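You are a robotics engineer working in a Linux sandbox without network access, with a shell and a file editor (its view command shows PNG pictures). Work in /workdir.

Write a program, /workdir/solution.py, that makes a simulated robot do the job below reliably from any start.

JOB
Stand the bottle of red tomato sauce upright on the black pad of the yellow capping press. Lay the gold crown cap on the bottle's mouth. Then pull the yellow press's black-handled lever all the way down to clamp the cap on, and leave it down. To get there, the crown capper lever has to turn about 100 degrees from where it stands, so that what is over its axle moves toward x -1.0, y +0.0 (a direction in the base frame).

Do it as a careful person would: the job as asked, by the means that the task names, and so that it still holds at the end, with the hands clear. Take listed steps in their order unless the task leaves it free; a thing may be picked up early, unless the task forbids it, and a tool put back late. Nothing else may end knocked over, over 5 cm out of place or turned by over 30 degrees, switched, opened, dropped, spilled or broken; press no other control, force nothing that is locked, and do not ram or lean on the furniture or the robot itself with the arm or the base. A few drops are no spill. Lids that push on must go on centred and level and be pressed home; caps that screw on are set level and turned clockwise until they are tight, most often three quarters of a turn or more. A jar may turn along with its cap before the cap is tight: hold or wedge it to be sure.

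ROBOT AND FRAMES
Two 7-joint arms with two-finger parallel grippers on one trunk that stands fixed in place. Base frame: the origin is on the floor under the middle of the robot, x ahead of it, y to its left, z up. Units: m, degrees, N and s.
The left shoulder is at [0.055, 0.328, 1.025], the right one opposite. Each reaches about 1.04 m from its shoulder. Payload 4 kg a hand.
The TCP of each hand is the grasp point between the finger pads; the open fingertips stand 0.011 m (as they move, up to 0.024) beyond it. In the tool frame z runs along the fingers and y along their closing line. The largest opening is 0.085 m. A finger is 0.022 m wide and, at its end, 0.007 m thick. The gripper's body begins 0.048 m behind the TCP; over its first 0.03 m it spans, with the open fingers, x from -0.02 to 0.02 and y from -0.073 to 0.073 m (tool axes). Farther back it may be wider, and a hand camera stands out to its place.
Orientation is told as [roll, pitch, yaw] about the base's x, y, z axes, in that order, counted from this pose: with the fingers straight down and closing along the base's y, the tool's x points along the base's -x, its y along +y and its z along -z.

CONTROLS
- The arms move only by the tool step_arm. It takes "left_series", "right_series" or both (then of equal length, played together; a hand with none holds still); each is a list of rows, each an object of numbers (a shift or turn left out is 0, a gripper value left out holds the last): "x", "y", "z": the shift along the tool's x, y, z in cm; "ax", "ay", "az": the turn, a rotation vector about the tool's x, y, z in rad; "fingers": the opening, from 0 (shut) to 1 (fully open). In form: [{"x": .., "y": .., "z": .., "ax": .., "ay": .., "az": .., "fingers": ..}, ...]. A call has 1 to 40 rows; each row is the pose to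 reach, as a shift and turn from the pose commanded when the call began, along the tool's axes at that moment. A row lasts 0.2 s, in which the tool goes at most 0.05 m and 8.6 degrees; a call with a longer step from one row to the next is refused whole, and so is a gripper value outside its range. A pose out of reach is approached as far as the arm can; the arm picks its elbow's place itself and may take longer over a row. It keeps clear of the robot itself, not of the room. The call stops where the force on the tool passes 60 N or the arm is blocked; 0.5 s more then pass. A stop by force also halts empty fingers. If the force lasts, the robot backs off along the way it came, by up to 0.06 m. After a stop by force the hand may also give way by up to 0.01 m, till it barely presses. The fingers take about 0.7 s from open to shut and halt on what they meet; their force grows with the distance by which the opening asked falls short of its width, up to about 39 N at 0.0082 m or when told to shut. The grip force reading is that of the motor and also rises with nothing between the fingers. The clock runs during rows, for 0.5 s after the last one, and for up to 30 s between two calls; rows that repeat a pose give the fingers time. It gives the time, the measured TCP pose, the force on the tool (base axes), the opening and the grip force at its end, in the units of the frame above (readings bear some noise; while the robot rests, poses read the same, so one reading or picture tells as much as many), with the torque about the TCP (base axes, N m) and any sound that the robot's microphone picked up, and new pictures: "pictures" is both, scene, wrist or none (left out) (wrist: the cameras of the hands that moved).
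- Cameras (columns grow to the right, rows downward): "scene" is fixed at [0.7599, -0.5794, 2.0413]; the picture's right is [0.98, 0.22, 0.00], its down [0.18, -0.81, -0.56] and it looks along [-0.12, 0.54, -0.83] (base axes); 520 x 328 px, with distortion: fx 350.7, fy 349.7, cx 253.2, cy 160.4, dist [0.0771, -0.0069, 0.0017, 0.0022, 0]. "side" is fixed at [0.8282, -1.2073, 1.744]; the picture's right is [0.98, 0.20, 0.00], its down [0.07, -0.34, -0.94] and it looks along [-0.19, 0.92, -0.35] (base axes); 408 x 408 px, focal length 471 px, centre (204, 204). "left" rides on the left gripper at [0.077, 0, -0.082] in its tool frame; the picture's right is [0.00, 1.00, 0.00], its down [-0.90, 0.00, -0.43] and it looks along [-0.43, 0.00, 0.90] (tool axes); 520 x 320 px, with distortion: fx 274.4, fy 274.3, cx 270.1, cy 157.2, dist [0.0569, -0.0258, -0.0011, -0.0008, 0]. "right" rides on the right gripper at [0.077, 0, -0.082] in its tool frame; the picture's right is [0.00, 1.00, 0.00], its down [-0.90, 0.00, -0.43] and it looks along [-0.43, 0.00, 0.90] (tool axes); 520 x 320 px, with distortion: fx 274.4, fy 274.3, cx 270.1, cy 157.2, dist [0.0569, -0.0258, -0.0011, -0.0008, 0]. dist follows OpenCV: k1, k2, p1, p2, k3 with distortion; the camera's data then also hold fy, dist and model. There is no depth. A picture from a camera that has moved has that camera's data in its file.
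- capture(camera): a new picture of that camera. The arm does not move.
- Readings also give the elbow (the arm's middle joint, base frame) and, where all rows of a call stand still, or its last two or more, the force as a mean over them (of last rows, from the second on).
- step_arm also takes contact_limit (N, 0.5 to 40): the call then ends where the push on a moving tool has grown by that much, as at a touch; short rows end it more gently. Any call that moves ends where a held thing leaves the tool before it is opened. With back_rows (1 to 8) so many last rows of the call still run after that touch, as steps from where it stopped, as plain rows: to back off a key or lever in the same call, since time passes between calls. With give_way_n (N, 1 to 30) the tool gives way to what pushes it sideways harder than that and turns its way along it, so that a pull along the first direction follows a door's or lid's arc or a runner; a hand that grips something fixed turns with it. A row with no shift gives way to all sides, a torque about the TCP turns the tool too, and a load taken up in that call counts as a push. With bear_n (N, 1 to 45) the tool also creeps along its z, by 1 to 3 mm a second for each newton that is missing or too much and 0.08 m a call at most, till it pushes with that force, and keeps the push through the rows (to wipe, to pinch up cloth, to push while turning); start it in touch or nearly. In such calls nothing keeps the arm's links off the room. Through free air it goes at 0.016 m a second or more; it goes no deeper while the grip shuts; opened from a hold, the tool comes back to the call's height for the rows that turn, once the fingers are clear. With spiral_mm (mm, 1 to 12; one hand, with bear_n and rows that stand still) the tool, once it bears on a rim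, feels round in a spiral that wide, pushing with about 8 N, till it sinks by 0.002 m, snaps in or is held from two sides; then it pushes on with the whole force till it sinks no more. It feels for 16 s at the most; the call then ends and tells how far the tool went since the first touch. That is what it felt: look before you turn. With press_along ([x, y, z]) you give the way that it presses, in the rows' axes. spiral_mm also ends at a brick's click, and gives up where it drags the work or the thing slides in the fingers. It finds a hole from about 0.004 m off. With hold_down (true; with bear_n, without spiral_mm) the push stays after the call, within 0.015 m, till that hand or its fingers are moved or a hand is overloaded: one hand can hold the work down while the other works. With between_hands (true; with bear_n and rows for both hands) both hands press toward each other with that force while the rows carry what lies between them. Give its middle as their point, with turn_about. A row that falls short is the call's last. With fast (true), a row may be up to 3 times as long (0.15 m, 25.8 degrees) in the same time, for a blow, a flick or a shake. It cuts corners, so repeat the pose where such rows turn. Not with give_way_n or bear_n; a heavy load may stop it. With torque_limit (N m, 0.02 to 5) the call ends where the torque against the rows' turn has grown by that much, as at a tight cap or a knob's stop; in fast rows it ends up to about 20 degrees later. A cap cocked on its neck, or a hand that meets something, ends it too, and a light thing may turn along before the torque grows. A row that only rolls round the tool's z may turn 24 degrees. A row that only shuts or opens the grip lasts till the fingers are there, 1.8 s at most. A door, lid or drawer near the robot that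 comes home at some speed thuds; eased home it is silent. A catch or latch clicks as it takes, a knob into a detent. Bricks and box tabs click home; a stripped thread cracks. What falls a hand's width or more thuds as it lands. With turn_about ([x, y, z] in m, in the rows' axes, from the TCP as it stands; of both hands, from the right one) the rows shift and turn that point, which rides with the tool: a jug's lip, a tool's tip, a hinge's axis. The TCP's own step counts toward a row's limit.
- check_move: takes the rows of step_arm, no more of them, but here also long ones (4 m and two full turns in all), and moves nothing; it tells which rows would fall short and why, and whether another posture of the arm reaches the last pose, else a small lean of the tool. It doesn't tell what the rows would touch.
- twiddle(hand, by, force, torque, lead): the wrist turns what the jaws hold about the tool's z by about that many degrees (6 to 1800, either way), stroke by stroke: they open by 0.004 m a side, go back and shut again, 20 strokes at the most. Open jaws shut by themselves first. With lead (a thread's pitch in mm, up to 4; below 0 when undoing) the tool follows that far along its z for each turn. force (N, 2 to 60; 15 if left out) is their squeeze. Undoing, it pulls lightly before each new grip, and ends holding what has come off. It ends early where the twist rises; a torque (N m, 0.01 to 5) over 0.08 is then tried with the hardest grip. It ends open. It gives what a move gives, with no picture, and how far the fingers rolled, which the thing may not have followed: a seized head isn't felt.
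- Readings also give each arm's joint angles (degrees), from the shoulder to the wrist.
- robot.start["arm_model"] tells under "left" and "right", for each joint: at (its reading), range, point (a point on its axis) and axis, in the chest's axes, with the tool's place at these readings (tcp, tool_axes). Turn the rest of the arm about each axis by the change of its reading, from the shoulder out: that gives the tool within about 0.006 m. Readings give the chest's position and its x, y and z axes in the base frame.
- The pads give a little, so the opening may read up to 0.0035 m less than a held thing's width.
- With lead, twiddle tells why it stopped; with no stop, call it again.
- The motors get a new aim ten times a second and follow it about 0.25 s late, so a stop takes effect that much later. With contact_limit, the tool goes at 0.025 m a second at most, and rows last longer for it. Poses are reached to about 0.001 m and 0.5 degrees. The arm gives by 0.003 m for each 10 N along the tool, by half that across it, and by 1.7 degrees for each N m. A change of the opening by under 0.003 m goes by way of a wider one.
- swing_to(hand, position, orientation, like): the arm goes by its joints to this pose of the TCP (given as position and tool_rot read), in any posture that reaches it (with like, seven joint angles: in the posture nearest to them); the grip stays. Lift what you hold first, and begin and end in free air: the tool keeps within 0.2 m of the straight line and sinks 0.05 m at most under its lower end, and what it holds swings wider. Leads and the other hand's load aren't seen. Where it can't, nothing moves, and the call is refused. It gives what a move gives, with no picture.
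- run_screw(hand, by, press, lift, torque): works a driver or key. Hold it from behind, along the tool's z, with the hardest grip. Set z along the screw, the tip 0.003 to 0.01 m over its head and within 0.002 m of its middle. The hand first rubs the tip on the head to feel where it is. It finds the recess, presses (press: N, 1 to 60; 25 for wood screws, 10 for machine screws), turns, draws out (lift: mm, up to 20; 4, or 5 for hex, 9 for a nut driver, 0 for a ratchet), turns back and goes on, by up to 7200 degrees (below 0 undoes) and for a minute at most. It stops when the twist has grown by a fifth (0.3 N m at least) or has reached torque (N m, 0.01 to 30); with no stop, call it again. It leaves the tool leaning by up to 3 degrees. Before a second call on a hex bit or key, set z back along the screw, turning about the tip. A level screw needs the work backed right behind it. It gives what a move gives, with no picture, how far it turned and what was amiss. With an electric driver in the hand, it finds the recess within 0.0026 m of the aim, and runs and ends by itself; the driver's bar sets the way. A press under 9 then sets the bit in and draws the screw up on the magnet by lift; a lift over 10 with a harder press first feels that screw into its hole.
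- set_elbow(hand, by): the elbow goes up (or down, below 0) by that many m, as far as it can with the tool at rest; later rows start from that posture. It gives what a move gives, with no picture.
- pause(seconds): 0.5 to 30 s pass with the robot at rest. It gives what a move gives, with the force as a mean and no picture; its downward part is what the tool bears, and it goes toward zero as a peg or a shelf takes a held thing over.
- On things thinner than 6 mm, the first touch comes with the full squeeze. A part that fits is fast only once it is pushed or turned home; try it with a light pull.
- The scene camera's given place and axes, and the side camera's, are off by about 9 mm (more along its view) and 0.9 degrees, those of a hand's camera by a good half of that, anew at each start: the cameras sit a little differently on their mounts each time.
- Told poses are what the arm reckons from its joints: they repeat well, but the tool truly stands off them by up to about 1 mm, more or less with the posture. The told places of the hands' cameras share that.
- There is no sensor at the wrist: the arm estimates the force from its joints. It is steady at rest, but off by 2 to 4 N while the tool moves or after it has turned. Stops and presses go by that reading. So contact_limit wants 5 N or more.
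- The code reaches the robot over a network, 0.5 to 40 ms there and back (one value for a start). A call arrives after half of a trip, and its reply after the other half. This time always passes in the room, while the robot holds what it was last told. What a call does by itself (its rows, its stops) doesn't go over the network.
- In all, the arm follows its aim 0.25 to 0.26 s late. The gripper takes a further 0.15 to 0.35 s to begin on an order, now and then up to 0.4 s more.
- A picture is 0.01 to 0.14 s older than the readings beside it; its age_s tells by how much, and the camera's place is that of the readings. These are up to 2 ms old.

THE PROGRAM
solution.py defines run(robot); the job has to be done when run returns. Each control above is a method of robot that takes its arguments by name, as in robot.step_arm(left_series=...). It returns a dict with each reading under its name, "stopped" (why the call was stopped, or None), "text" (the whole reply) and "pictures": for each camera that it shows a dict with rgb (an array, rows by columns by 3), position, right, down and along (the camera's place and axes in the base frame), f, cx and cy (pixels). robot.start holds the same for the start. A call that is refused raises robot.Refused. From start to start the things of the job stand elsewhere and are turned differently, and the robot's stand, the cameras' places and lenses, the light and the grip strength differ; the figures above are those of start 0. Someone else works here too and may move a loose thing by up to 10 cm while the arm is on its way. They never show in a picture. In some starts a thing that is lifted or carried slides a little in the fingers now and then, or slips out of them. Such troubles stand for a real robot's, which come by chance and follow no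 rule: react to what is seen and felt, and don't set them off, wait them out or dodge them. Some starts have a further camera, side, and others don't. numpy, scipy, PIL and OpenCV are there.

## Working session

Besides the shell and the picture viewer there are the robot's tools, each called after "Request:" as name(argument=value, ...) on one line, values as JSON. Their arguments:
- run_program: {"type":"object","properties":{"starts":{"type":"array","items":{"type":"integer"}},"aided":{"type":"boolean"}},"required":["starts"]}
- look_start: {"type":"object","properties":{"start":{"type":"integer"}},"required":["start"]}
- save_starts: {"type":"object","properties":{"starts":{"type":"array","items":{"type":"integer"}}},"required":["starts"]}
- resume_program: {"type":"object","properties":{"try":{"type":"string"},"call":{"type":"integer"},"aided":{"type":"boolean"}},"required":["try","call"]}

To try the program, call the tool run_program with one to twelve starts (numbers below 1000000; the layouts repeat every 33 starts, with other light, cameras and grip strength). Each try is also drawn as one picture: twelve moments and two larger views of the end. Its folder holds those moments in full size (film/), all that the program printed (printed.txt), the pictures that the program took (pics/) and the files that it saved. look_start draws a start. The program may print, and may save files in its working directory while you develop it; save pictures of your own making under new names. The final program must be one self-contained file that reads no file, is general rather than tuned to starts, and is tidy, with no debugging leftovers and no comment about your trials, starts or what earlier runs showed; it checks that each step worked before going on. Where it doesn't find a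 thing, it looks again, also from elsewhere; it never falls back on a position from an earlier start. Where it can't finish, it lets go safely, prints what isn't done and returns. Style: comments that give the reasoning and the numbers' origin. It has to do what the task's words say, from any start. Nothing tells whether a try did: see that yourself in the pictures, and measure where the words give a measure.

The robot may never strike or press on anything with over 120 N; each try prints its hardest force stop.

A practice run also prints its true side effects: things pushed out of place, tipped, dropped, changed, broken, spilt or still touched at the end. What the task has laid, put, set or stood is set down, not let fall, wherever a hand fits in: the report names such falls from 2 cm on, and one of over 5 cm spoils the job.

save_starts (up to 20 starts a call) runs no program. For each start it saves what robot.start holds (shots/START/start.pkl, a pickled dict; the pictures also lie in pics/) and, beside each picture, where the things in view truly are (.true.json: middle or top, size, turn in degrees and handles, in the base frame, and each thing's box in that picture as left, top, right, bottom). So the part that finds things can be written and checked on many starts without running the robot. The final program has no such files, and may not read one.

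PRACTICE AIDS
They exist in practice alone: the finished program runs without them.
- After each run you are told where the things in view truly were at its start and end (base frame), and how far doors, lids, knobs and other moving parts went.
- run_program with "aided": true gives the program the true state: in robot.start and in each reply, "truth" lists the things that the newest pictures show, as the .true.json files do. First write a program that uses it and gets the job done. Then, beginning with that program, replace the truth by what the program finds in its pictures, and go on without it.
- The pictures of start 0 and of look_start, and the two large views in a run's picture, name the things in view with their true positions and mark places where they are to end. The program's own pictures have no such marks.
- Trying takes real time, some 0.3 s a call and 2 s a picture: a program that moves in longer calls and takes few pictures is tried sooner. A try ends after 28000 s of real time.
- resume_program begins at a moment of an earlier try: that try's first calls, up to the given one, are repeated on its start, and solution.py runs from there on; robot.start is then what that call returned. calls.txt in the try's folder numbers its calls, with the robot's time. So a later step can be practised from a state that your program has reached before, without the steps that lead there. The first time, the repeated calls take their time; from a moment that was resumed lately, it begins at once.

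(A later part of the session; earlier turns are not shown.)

```bash
cd /workdir/dev; ls -la; cat mk.sh; wc -l p*.py; cat p0_head.py p1_geom.py
```

```text
total 244
drwxr-xr-x 2 agent agent  4096 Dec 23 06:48 .
drwxr-xr-x 9 agent agent  4096 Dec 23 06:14 ..
-rw-r--r-- 1 agent agent   853 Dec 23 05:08 an1.py
-rw-r--r-- 1 agent agent   435 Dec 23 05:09 an2.py
-rw-r--r-- 1 agent agent  1856 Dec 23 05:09 an3.py
-rw-r--r-- 1 agent agent   639 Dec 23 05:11 an4.py
-rw-r--r-- 1 agent agent   515 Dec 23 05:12 an5.py
-rw-r--r-- 1 agent agent   372 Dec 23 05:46 an6.py
-rw-r--r-- 1 agent agent   794 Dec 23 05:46 an7.py
-rw-r--r-- 1 agent agent  1100 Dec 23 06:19 b1.py
-rw-r--r-- 1 agent agent   619 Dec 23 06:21 b2.py
-rw-r--r-- 1 agent agent   884 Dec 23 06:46 b3.py
-rw-r--r-- 1 agent agent  1617 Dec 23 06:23 b4.py
-rw-r--r-- 1 agent agent  5516 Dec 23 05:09 base.py
-rw-r--r-- 1 agent agent  2567 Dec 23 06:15 c1.py
-rw-r--r-- 1 agent agent  4034 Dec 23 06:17 c2.py
-rw-r--r-- 1 agent agent  4068 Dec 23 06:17 c3.py
-rw-r--r-- 1 agent agent  4070 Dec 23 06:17 c4.py
-rw-r--r-- 1 agent agent   176 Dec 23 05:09 corr0.npy
-rw-r--r-- 1 agent agent  1773 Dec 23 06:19 dev_log.py
-rw-r--r-- 1 agent agent  1704 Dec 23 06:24 dev_tol.py
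-rw-r--r-- 1 agent agent  1649 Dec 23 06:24 dev_truth.py
-rw-r--r-- 1 agent agent  1083 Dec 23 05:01 ex1.py
-rw-r--r-- 1 agent agent  2020 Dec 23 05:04 ex2.py
-rw-r--r-- 1 agent agent  2865 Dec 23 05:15 ex3.py
-rw-r--r-- 1 agent agent   958 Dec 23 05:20 ex4.py
-rw-r--r-- 1 agent agent  3022 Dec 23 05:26 ex5.py
-rw-r--r-- 1 agent agent  1065 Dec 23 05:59 ex6.py
-rw-r--r-- 1 agent agent  1372 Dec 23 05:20 exh.py
-rw-r--r-- 1 agent agent   612 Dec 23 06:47 f1.py
-rw-r--r-- 1 agent agent  3176 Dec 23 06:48 f2.py
-rw-r--r-- 1 agent agent   876 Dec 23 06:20 k1.py
-rw-r--r-- 1 agent agent  1452 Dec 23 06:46 k2.py
-rw-r--r-- 1 agent agent  1071 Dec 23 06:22 lib.py
-rw-r--r-- 1 agent agent   198 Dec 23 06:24 mk.sh
-rw-r--r-- 1 agent agent   224 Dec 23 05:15 p0_head.py
-rw-r--r-- 1 agent agent 13896 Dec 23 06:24 p1_geom.py
-rw-r--r-- 1 agent agent 11516 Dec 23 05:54 p2_arm.py
-rw-r--r-- 1 agent agent  7034 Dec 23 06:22 p3_view.py
-rw-r--r-- 1 agent agent  4086 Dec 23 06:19 p4_fit.py
-rw-r--r-- 1 agent agent  7963 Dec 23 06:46 p4b_things.py
-rw-r--r-- 1 agent agent  7674 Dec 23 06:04 p5_ways.py
-rw-r--r-- 1 agent agent 14767 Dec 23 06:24 p6_job.py
-rw-r--r-- 1 agent agent   483 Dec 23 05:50 t1.py
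-rw-r--r-- 1 agent agent   527 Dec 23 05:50 t2.py
-rw-r--r-- 1 agent agent  1431 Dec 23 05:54 t3.py
-rw-r--r-- 1 agent agent   547 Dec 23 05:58 t4.py
-rw-r--r-- 1 agent agent   767 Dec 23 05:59 t5.py
-rw-r--r-- 1 agent agent   411 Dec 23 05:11 tr.py
cd /workdir/dev; cat p0_head.py p1_geom.py p3_view.py $( [ -f p4_fit.py ] && echo p4_fit.py) p4b_things.py p2_arm.py p5_ways.py p6_job.py "$@" > ../solution.py; python3 -m py_compile ../solution.py
    9 p0_head.py
  288 p1_geom.py
  233 p2_arm.py
  135 p3_view.py
   79 p4_fit.py
  152 p4b_things.py
  140 p5_ways.py
  321 p6_job.py
 1357 total
"""Cap a bottle of tomato sauce with the yellow bench press."""
import warnings

import cv2
import numpy as np
from scipy import ndimage
from scipy.optimize import least_squares
from scipy.spatial.transform import Rotation

# ------------------------------------------------------------------ measures
# Lengths are in metres.  The "bench frame" has its origin on the bench top under
# the middle of the yellow press's pad, x toward the press's column and z up.
BENCH_Z = 0.86            # bench top over the floor
PAD_TOP, PAD_R = 0.010, 0.035
CORKER_Y = 0.26           # the red corker stands beside the press, on a like base plate
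COLUMN_X, COLUMN_R = 0.075, 0.016              # of both
BOTTLE_R, BOTTLE_H, NECK_R = 0.031, 0.220, 0.014
SAUCE_PROFILE = [(0.0258, 0.007), (0.0274, 0.011), (0.0274, 0.130), (0.0243, 0.141), (0.018, 0.1538)]
CAP_R, CAP_TOP_R, CAP_H = 0.0157, 0.013, 0.006
LEVER_PIVOT = np.array([0.022, -0.044, 0.392])
LEVER_LEAN = 11.5         # degrees by which the raised lever leans toward the wall
LEVER_TRAVEL = 105.0      # degrees from raised to its end stop
MAX_OPENING = 0.085
CAMERA_AT = np.array([0.077, 0.0, -0.082])     # hand camera, tool frame
CAMERA_LEAN = 25.5        # degrees between its line of sight and the fingers
MOUNT_SPREAD = np.repeat([0.005, 0.008], 3)    # how far it may sit off its told place: m, rad
UP = np.array([0.0, 0.0, 1.0])
TOOL_DOWN = np.diag([-1.0, 1.0, -1.0])         # tool axes at roll = pitch = yaw = 0


class GiveUp(Exception):
    """The job can't be finished safely; the text says why."""


# ------------------------------------------------------------------ geometry
def unit(v):
    return v / np.linalg.norm(v, axis=-1, keepdims=True)


def turn(rotvec):
    return Rotation.from_rotvec(rotvec).as_matrix()


def turn_z(degrees):
    return turn([0.0, 0.0, np.radians(degrees)])


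def rotvec_of(R):
    """Rotation vectors of a stack of matrices (turns well below 180 degrees)."""
    v = 0.5 * np.stack([R[..., 2, 1] - R[..., 1, 2], R[..., 0, 2] - R[..., 2, 0],
                        R[..., 1, 0] - R[..., 0, 1]], -1)
    s = np.linalg.norm(v, axis=-1, keepdims=True)
    c = 0.5 * (np.trace(R, axis1=-2, axis2=-1)[..., None] - 1.0)
    return v * np.arctan2(s, c) / np.maximum(s, 1e-12)


def heading(v):
    return np.degrees(np.arctan2(v[1], v[0]))


def level(azimuth):
    return np.array([np.cos(np.radians(azimuth)), np.sin(np.radians(azimuth)), 0.0])


def wrap(degrees):
    return (degrees + 180.0) % 360.0 - 180.0


def leaning(azimuth, tilt):
    """Tool axes with the fingers leaning from straight down toward `azimuth` by
    `tilt` degrees, the closing line level and the camera underneath."""
    return turn_z(azimuth) @ turn([0.0, -np.radians(tilt), 0.0]) @ TOOL_DOWN


def viewing(target, azimuth, slant, distance, roll=0.0):
    """Tool pose whose camera looks at `target` from `distance`, toward `azimuth`
    and `slant` degrees off straight down, rolled about its line of sight."""
    sight = leaning(azimuth, slant)[:, 2]
    R = turn(np.radians(roll) * sight) @ leaning(azimuth, slant - CAMERA_LEAN)
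    return target - distance * sight - R @ CAMERA_AT, R


def angle_between(R, S):
    return np.degrees(np.arccos(np.clip((np.sum(R * S) - 1.0) / 2, -1.0, 1.0)))


def steps_between(a, b, step, degrees):
    """How many steps of at most these sizes lead from pose a to pose b."""
    need = max(np.linalg.norm(b[0] - a[0]) / step, angle_between(a[1], b[1]) / degrees, 1.0)
    return int(np.ceil(need))


def between(a, b, count):
    """`count` poses on the straight way from pose a (left out) to pose b."""
    share = np.arange(1, count + 1)[:, None] / count
    spin = Rotation.from_matrix(a[1].T @ b[1]).as_rotvec()
    return list(zip(a[0] + share * (b[0] - a[0]), a[1] @ turn(share * spin)))


def through(stations, step, degrees):
    """Poses in short steps along straight ways from station to station, the first left out."""
    return [pose for a, b in zip(stations, stations[1:])
            for pose in between(a, b, steps_between(a, b, step, degrees))]


class Bench:
    """Where the bench frame lies in the robot's base frame."""

    def __init__(self, x, y, yaw):
        self.origin = np.array([x, y, BENCH_Z])
        self.pose_xy = np.array([x, y, yaw])
        self.R = turn_z(yaw)

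    def to_base(self, points):
        return np.asarray(points, float) @ self.R.T + self.origin

    def to_bench(self, points):
        return (np.asarray(points, float) - self.origin) @ self.R

    def pose(self, point, R, tool_point=(0.0, 0.0, 0.0)):
        """The TCP's pose that puts a point of the tool at `point`, with tool axes R."""
        return self.to_base(point - R @ tool_point), self.R @ R


def lever_direction(angle):
    """Along the lever, in the bench frame, when it has been pulled by `angle`."""
    a = np.radians(LEVER_LEAN - angle)
    return np.array([np.sin(a), 0.0, np.cos(a)])


# ------------------------------------------------------------------ kinematics
class Chain:
    """One arm's kinematics, from the arm model; works on stacks of postures."""

    def __init__(self, model, chest, chest_axes):
        A, chest = np.array(chest_axes, float).T, np.array(chest, float)
        self.q0 = np.radians(model["at"])
        self.low, self.high = np.radians(model["range"]).T
        self.points = np.array(model["point"]) @ A.T + chest
        self.axes = unit(np.array(model["axis"]) @ A.T)
        self.tcp = A @ np.array(model["tcp"]) + chest
        self.tool = Rotation.from_matrix(A @ np.array(model["tool_axes"]).T).as_matrix()
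        self.cross = np.array([np.cross(np.eye(3), a) for a in self.axes])

    def forward(self, q):
        """TCP, tool axes, and a point on and the direction of each joint's axis."""
        n = len(q)
        R, t = np.broadcast_to(np.eye(3), (n, 3, 3)), np.zeros((n, 3))
        points, axes = np.empty((n, 7, 3)), np.empty((n, 7, 3))
        for i, K in enumerate(self.cross):
            points[:, i] = R @ self.points[i] + t
            axes[:, i] = R @ self.axes[i]
            a = (q[:, i] - self.q0[i])[:, None, None]
            R = R @ (np.eye(3) + np.sin(a) * K + (1.0 - np.cos(a)) * (K @ K))
            t = points[:, i] - R @ self.points[i]
        return R @ self.tcp + t, R @ self.tool, points, axes

    def solve(self, q, position, R, rounds, damping=0.01, centring=0.0):
        """Least-motion steps toward the poses, which is also how the arm itself
        follows rows.  `centring` spends the spare freedom on leaving the joints'
        ends.  Gives the postures and how far each misses (m, with 0.2 m a radian)."""
        q = q.copy()
        middle, half = (self.high + self.low) / 2, (self.high - self.low) / 2
        for k in range(rounds + 1):
            p, Rq, points, axes = self.forward(q)
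            error = np.concatenate([position - p, 0.2 * rotvec_of(R @ Rq.swapaxes(1, 2))], 1)
            if k == rounds:
                return q, np.linalg.norm(error, axis=1)
            Jt = np.concatenate([np.cross(axes, p[:, None] - points), 0.2 * axes], 2)
            J = Jt.swapaxes(1, 2)
            drift = -centring * ((q - middle) / half) ** 7 * (k < rounds - 3)
            rest = error[..., None] - J @ drift[..., None]
            step = drift + (Jt @ np.linalg.solve(J @ Jt + damping ** 2 * np.eye(6), rest))[..., 0]
            step /= np.maximum(1.0, np.abs(step).max(1, keepdims=True) / 0.5)
            q = np.clip(q + step, self.low, self.high)

    def slack(self, q):
        """Degrees left to the nearest joint's end."""
        return np.degrees(np.minimum(q - self.low, self.high - q).min(-1))


def arm_balls(points):
    """Balls (centres, radii) that cover the links from the shoulder to the flange."""
    #        from, to joint, share of the way, radius
    layout = [(1, 2, 0.4, 0.06), (1, 2, 0.8, 0.06), (2, 3, 0.2, 0.055), (2, 3, 0.6, 0.06),
              (2, 3, 1.0, 0.07), (3, 4, 0.35, 0.06), (3, 4, 0.7, 0.05), (4, 5, 0.0, 0.045),
              (4, 5, 0.5, 0.05), (4, 5, 1.0, 0.06), (5, 6, 0.3, 0.052), (5, 6, 0.55, 0.044),
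              (5, 6, 0.8, 0.042)]
    a, b, share, radius = np.array(layout).T
    a, b = a.astype(int), b.astype(int)
    return points[:, a] + (points[:, b] - points[:, a]) * share[:, None], radius


def hand_balls(opening):
    """Rows (x, y, z, radius) in the tool frame that cover the hand but for its finger
    pads; the outline is measured on pictures taken by the other hand."""
    gap = opening / 2
    balls = [(0, 0, -0.064, 0.020), (0, 0, -0.092, 0.028), (0, 0, -0.122, 0.040),
             (0, 0, -0.150, 0.040), (0.082, 0, -0.100, 0.020), (0.052, 0, -0.116, 0.010)]
    for side in (-1, 1):
        balls += [(0, side * (gap + 0.010), -0.018, 0.014),
                  (0, side * (0.022 + 0.8 * gap), -0.040, 0.019),
                  (0, side * (0.038 + 0.4 * gap), -0.060, 0.019),
                  (0, side * 0.052, -0.078, 0.019), (0, side * 0.025, -0.072, 0.022),
                  (0.064, side * 0.030, -0.155, 0.021)]
        balls += [(-0.044, side * 0.010, z, 0.014) for z in (-0.094, -0.111)]
    return np.array(balls + [(0.064, 0, -0.155, 0.021)])


def fingertip(opening):
    """How far the fingertips stand beyond the TCP: they swing forward as they shut."""
    return np.interp(opening, [0.0, 0.03, 0.045, 0.06, 0.075, 0.085],
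                     [0.0243, 0.0235, 0.0218, 0.0190, 0.0148, 0.011])


def pad_balls(opening):
    """The same for the pads, 0.022 wide and 0.007 thick."""
    tip = fingertip(opening) - 0.0035
    return np.array([(x, side * (opening / 2 + 0.0035), tip - back, 0.0037)
                     for side in (-1, 1) for x in (-0.0075, 0.0075) for back in (0, 0.012)])


# ------------------------------------------------------------------ obstacles
def block(x, y, z, radius=0.0):
    """A box from spans along x, y, z, grown by `radius` in x and y only."""
    spans = np.array([np.broadcast_to(np.array(s, float), 2) for s in (x, y, z)])
    return np.r_[spans.mean(1), np.ptp(spans, axis=1) / 2, radius]


def block_distance(points, blocks):
    """Distance from each point to the nearest block (negative inside)."""
    x, y, z = (np.ascontiguousarray(points[..., i], np.float32) for i in range(3))
    nearest = np.full(x.shape, 9.0, np.float32)
    for cx, cy, cz, hx, hy, hz, radius in np.asarray(blocks, np.float32):
        dx, dy, dz = np.abs(x - cx) - hx, np.abs(y - cy) - hy, np.abs(z - cz) - hz
        flat = (np.sqrt(np.maximum(dx, 0) ** 2 + np.maximum(dy, 0) ** 2)
                + np.minimum(np.maximum(dx, dy), 0) - radius)
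        d = (np.sqrt(np.maximum(flat, 0) ** 2 + np.maximum(dz, 0) ** 2)
             + np.minimum(np.maximum(flat, dz), 0))
        np.minimum(nearest, d, out=nearest)
    return nearest


# Keep-out shapes in the bench frame, measured on pictures rectified to the bench.
BENCH_TOP = [block((-0.2, 0.39), (-0.9, 0.58), (-0.3, 0.0))]
BASE_PLATES = [block((-0.064, 0.100), (y - 0.059, y + 0.059), (0, PAD_TOP), 0.01)
               for y in (0, CORKER_Y)]
BOLTS = [block(x, y + side * 0.055, (0, 0.016), 0.008)
         for x in (-0.06, 0.095) for y in (0, CORKER_Y) for side in (-1, 1)]
FURNITURE = [
    block(COLUMN_X, 0, (0, 0.37), COLUMN_R + 0.001),                          # press: column
    block(COLUMN_X, 0, (0, 0.04), 0.025),                                     # its foot
    block((-0.015, 0.09), (-0.016, 0.016), (0.361, 0.423), 0.007),           # head
    block(0, 0, (0.314, 0.342), 0.020), block(0, 0, (0.34, 0.525), 0.011),    # bell, ram
    block((0.002, 0.042), (-0.055, 0), (0.372, 0.412)),                       # lever's hub
    block(COLUMN_X, CORKER_Y, (0, 0.52), COLUMN_R + 0.001),                   # corker: column
    block(COLUMN_X, CORKER_Y, (0, 0.04), 0.025),                              # its foot
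    block((-0.02, 0.09), (0.24, 0.28), (0.30, 0.37), 0.008),                  # funnel
    block((-0.02, 0.09), (0.21, 0.28), (0.49, 0.58), 0.008),                  # head
    block(0, 0.26, (0.42, 0.68), 0.012),                                      # ram
    block((0.02, 0.09), 0.216, (0.55, 0.86), 0.018),                          # lever
    block((0.185, 0.37), (-0.08, 0.195), (0, 0.055)),                         # tray of corks
    block(0.205, (0.30, 0.49), (0, 0.33), 0.042),                             # wine bottles
    block(0.2, (-0.775, -0.525), (0, 0.125), 0.1),                            # scales
    block(0.2, -0.65, (0, 0.22), 0.05),                                       # their pointer
    block(-0.05, (-0.72, -0.46), (0, 0.065), 0.025),                          # their weights
    block((-0.12, 0.0), (-0.88, -0.76), (0, 0.045)),                          # soap
    block((0.385, 2), (-3, 3), (-1, 2)),                                      # wall
    block((0.15, 0.4), (-0.9, 0.6), (0.78, 1.2)),                             # shelf on it
    block((-3, 0.4), (0.68, 2), (-1, 2)),                                     # pantry shelves
    block((-0.25, 0.4), (-2, -0.9), (-1, 0.0)),                               # barrel's stand
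    block((-0.1, 0.4), (-2, -0.92), (0, 0.65)),                               # barrel
]
# The robot's plate, mast and head, in the base frame.
TRUNK = [block((-0.08, 0.2), (-0.48, 0.48), (0.6, 0.745)), block(-0.03, 0, (0.7, 1.52), 0.035),
         block((-0.11, 0.09), (-0.11, 0.11), (1.48, 1.63))]


def bottle_blocks(foot, spare=0.0):
    """The bottle, with `spare` more all round; until it is found, wherever it might stand."""
    if foot is None:
        return [block((-0.2, 0.39), (-0.6, 0.5), (0, PAD_TOP + BOTTLE_H))]
    x, y, z = foot
    return [block(x, y, (z, z + 0.165), BOTTLE_R + spare),
            block(x, y, (z, z + BOTTLE_H + 0.004), NECK_R + 0.002 + spare)]


def lever_blocks(angle, reach=0.285):
    """The lever as a string of small blocks; its handle begins 0.18 from the axle."""
    blocks = []
    for r in np.arange(0.04, reach - 0.009, 0.026):
        x, y, z = LEVER_PIVOT + r * lever_direction(angle)
        size = 0.014 if r > 0.17 else 0.010
        blocks.append(block(x, y, (z - size, z + size), size))
    return blocks
```

```bash
cd /workdir/dev; cat p3_view.py p4_fit.py
```

```text
# ------------------------------------------------------------------ pictures
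def ramp(value, zero, one):
    return np.clip((value - zero) / (one - zero), 0.0, 1.0)


class View:
    """One picture with its camera.  `mount` corrects the camera's told place: a shift
    and a rotation vector, both in the camera's own axes."""

    def __init__(self, picture, mount=None):
        self.rgb = picture["rgb"].astype(np.float32)
        self.told_position = np.array(picture["position"], float)
        axes = np.array([picture["right"], picture["down"], picture["along"]], float).T
        self.told_axes = Rotation.from_matrix(axes).as_matrix()
        self.focal = np.array([picture["f"], picture.get("fy", picture["f"])], float)
        self.centre = np.array([picture["cx"], picture["cy"]], float)
        self.dist = np.array(picture.get("dist", np.zeros(5)), float)
        self.place(np.zeros(6) if mount is None else mount)

        # Wood, tiles, steel and shadows have G close to (R + B) / 2 in any light.  The
        # excess of G, as a share of the brightness, is about +0.2 on yellow paint and
        # gold, -0.18 on the sauce and -0.42 on red paint.
        r, g, b = cv2.split(cv2.GaussianBlur(self.rgb, (0, 0), 0.6))
        self.bright = np.maximum(np.maximum(r, g), b)
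        tint = (g - (r + b) / 2) / (self.bright + 8)
        self.tint = tint - np.median(tint[np.abs(tint) < 0.1])       # less the colour cast
        self.yellow = ramp(self.tint, 0.05, 0.12) * ramp((r - g) / (self.bright + 8), 0.02, 0.1)
        self.red = ramp(self.tint, -0.2, -0.3)
        self.dark = ramp(self.bright, 85, 55) * (1 - self.red)       # pads read 25 to 60
        self.paint = self.yellow * (1 - self.dark)
        self.sauce = (ramp(self.tint, -0.05, -0.10) * (r > b)        # not the blue tiles
                      * (1 - cv2.dilate(self.red, np.ones((3, 3)))))

    def place(self, mount):
        self.position = self.told_position + self.told_axes @ mount[:3]
        self.axes = self.told_axes @ turn(mount[3:])

    def flat(self, points):
        """Where points fall on a plane 1 m ahead of the camera."""
        c = (points - self.position) @ self.axes
        depth = np.maximum(c[..., 2:], 1e-3)
        return np.clip(c[..., :2] / depth, -1.6, 1.6)    # the lens model holds no farther out

    def project(self, points):
        flat = self.flat(points)
        x, y = flat[..., 0], flat[..., 1]
        k1, k2, p1, p2, k3 = self.dist
        r2 = x * x + y * y
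        near = np.minimum(r2, 1.6)
        gain = 1 + near * (k1 + near * (k2 + near * k3))
        bent = np.stack([x * gain + 2 * p1 * x * y + p2 * (r2 + 2 * x * x),
                         y * gain + p1 * (r2 + 2 * y * y) + 2 * p2 * x * y], -1)
        return bent * self.focal + self.centre

    def shows(self, pixels, border=1):
        size = np.array(self.rgb.shape[1::-1])
        return ((pixels >= border) & (pixels <= size - 1 - border)).all(-1)

    def read(self, layer, pixels):
        """Values of a layer at fractional pixels, of any shape."""
        spots = pixels.reshape(-1, 2).astype(np.float32)
        count = len(spots)
        spots = np.resize(spots, (count // 1024 + 1, 1024, 2))     # remap wants a picture
        values = cv2.remap(layer, spots, None, cv2.INTER_LINEAR, borderMode=cv2.BORDER_REPLICATE)
        return values.reshape(-1, *layer.shape[2:])[:count].reshape(pixels.shape[:-1] + layer.shape[2:])

    def share(self, layer, points, unseen=0.0):
        """Mean of a layer over the last axis of points; `unseen` counts outside the picture."""
        pixels = self.project(points)
        return np.where(self.shows(pixels), self.read(layer, pixels), unseen).mean(-1)


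def lattice(xs, ys, zs):
    return np.stack(np.meshgrid(xs, ys, zs, indexing="ij"), -1).reshape(-1, 3)


def ring(radius, z, count=48, x=0.0, y=0.0):
    a = np.arange(count) * 2 * np.pi / count
    return np.stack([x + radius * np.cos(a), y + radius * np.sin(a), np.full(count, z)], 1)


def peaks(score, apart, count):
    """Indices of the highest local maxima of a grid of scores."""
    tops = np.argwhere(score == ndimage.maximum_filter(score, apart))
    return tops[np.argsort(-score[tuple(tops.T)])[:count]]


# ------------------------------------------------------------------ the press
def press_match(view, poses):
    """How well the colours fit the press and the corker at poses (x, y, yaw); 1 at best."""
    plate = np.vstack([ring(0.045, PAD_TOP, 10), ring(0.06, PAD_TOP, 14),
                       lattice((-0.04, 0.065), (-0.058, 0.058), PAD_TOP)])
    pad = np.vstack([ring(0.012, PAD_TOP, 4), ring(0.026, PAD_TOP, 8)])
    around = np.vstack([lattice(np.linspace(-0.07, 0.1, 5), (-0.085, 0.085), 0.0),
                        lattice((-0.092, 0.122), np.linspace(-0.06, 0.06, 4), 0.0)])
    column = lattice(COLUMN_X, 0.0, np.linspace(0.04, 0.34, 10))
    head = lattice((-0.005, 0.035, 0.075), (-0.008, 0.008), (0.38, 0.405))
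    beside = np.array([0.0, CORKER_Y, 0.0])
    groups = [(view.paint, plate, 3), (view.dark, pad, 2), (1 - view.yellow, around, 1),
              (view.yellow, column, 2), (view.yellow, head, 1), (view.red, plate + beside, 1.5),
              (view.dark, pad + beside, 0.5), (view.red, column * (1, 1, 1.5) + beside, 1.5)]
    turns = Rotation.from_euler("z", poses[:, 2:], degrees=True).as_matrix()
    origins = np.c_[poses[:, :2], np.full(len(poses), BENCH_Z)]
    total = sum(weight * view.share(layer, points @ turns.swapaxes(1, 2) + origins[:, None], 0.3)
                for layer, points, weight in groups)
    return total / sum(weight for _, _, weight in groups)


def polish_press(view, pose):
    """Climb from a pose (x, y, yaw) to the best match nearby: (match, pose)."""
    for size in (1.0, 1.0, 0.5, 0.25):
        steps = size * np.arange(-2, 3)
        poses = pose + lattice(0.006 * steps, 0.006 * steps, 2.5 * steps)
        match = press_match(view, poses)
        pose = poses[match >= match.max() - 0.002].mean(0)
    return match.max(), pose


def spot_press(view):
    """Search all that the arms could reach for a dark disc on yellow, then try every
    turn of the press about the best spots: (match, pose)."""
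    cell = 0.005
    xs, ys = np.arange(-0.6, 1.4, cell), np.arange(-1.4, 1.4, cell)
    pixels = view.project(lattice(xs, ys, BENCH_Z + PAD_TOP)).reshape(len(xs), len(ys), 2)
    radius = np.hypot(*np.mgrid[-13:14, -13:14]) * cell
    found = 1.0
    for layer, mask in ((view.paint, (radius > 0.04) & (radius < 0.064)),
                        (view.dark, radius < 0.028)):
        rectified = view.read(layer, pixels) * view.shows(pixels)
        found = found * (0.1 + cv2.filter2D(rectified, -1, (mask / mask.sum()).astype(np.float32)))
    poses = np.vstack([lattice(xs[i] + np.array([-0.012, 0, 0.012]),
                               ys[j] + np.array([-0.012, 0, 0.012]), np.arange(-180, 180, 6))
                       for i, j in peaks(found, 9, 12)])
    return polish_press(view, poses[np.argmax(press_match(view, poses))])


def outline(view, cloud, spacing):
    """Points along the silhouette of a convex cloud, `spacing` pixels apart, and the
    outward direction of the silhouette in the picture at each."""
    flat = view.flat(cloud) * view.focal
    hull = cv2.convexHull(flat.astype(np.float32), returnPoints=False)[:, 0]
    hull = np.r_[hull, hull[0]]
    sides = np.diff(flat[hull], axis=0)
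    lengths = np.linalg.norm(sides, axis=1) + 1e-9
    ends = np.r_[0.0, np.cumsum(lengths)]
    along = np.arange(0.0, ends[-1], spacing)
    side = np.searchsorted(ends, along, side="right") - 1
    share = ((along - ends[side]) / lengths[side])[:, None]
    points = cloud[hull[side]] * (1 - share) + cloud[hull[side + 1]] * share
    return points, sides[side][:, ::-1] * (1, -1) / lengths[side, None]


def edges_near(view, pixels, normals, inside, outside, reach):
    """Look along each normal for the edge that has the layer `inside` before it and
    `outside` behind it.  Gives its distance in pixels and whether it is a clear one."""
    steps = np.arange(-reach - 3, reach + 3.1, 0.5)
    line = pixels[:, None] + steps[:, None] * normals[:, None]
    colour = view.read(view.rgb, line)
    slope = np.linalg.norm(colour[:, 2:] - colour[:, :-2], axis=2)
    gate = view.read(inside, line[:, :-12]) * view.read(outside, line[:, 12:])
    score = slope[:, 5:-5] * gate
    best, rows = score.argmax(1), np.arange(len(pixels))
    around = best[:, None] + 5 + np.arange(-4, 5)
    weight = slope[rows[:, None], around]
    weight = np.maximum(weight - 0.5 * weight.max(1, keepdims=True), 0) + 1e-6
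    distance = (steps[1:-1][around] * weight).sum(1) / weight.sum(1)
    clear = (score[rows, best] > 7) & (gate[rows, best] > 0.5) & view.shows(line).all(1)
    return distance, clear


def press_edges(view, bench):
    """Find the outlines of both pads and both columns in a hand's picture.  Gives rows of
    (point in the bench frame, normal in the picture, edge's place along that normal),
    or None if the picture doesn't show them well.  The view is left aligned to them."""
    def column(y, top):
        return np.vstack([ring(COLUMN_R, z, 48, COLUMN_X, y) for z in (0.045, top)])

    parts = [(ring(PAD_R, PAD_TOP), view.dark, view.paint),
             (ring(0.040, PAD_TOP, y=CORKER_Y), view.dark, view.red),
             (column(0.0, 0.35), view.yellow, 1 - view.yellow),
             (column(CORKER_Y, 0.29), view.red, 1 - view.red)]
    mount = np.zeros(6)
    for reach in (9, 5, 3, 2):
        found = []
        for cloud, inside, outside in parts:
            points, normals = outline(view, bench.to_base(cloud), 3.0)
            pixels = view.project(points)
            distance, clear = edges_near(view, pixels, normals, inside, outside, reach)
            found.append(np.c_[bench.to_bench(points), normals, (pixels * normals).sum(1) + distance][clear])
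        edges = np.vstack(found)
        if min(len(part) for part in found) < 6:
            return None
        mount = least_squares(lambda m: np.r_[edge_errors(view, edges, bench, m), m / 0.03], mount,
                              loss="soft_l1", f_scale=0.4, x_scale=0.001).x
    close = np.abs(edge_errors(view, edges, bench, mount)) < 0.8
    return edges[close] if close.sum() > 80 and close.mean() > 0.6 else None


def edge_errors(view, edges, bench, mount):
    view.place(mount)
    return (view.project(bench.to_base(edges[:, :3])) * edges[:, 3:5]).sum(1) - edges[:, 5]


def fit_press(sightings, bench):
    """The bench and the camera's mount that explain all (view, edges) of one hand at once.
    The mount's error turns with the hand and the bench's doesn't, which tells them apart."""
    def errors(x):
        rows = [edge_errors(view, edges, Bench(*x[:3]), x[3:]) for view, edges in sightings]
        return np.concatenate(rows + [0.3 * x[3:] / MOUNT_SPREAD])

    x = least_squares(errors, np.r_[bench.pose_xy, np.zeros(6)], loss="soft_l1", f_scale=0.4,
                      x_scale=np.r_[0.001, 0.001, 0.2, np.full(6, 0.001)]).x
    return Bench(*x[:3]), x[3:], np.median(np.abs(errors(x)))
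```

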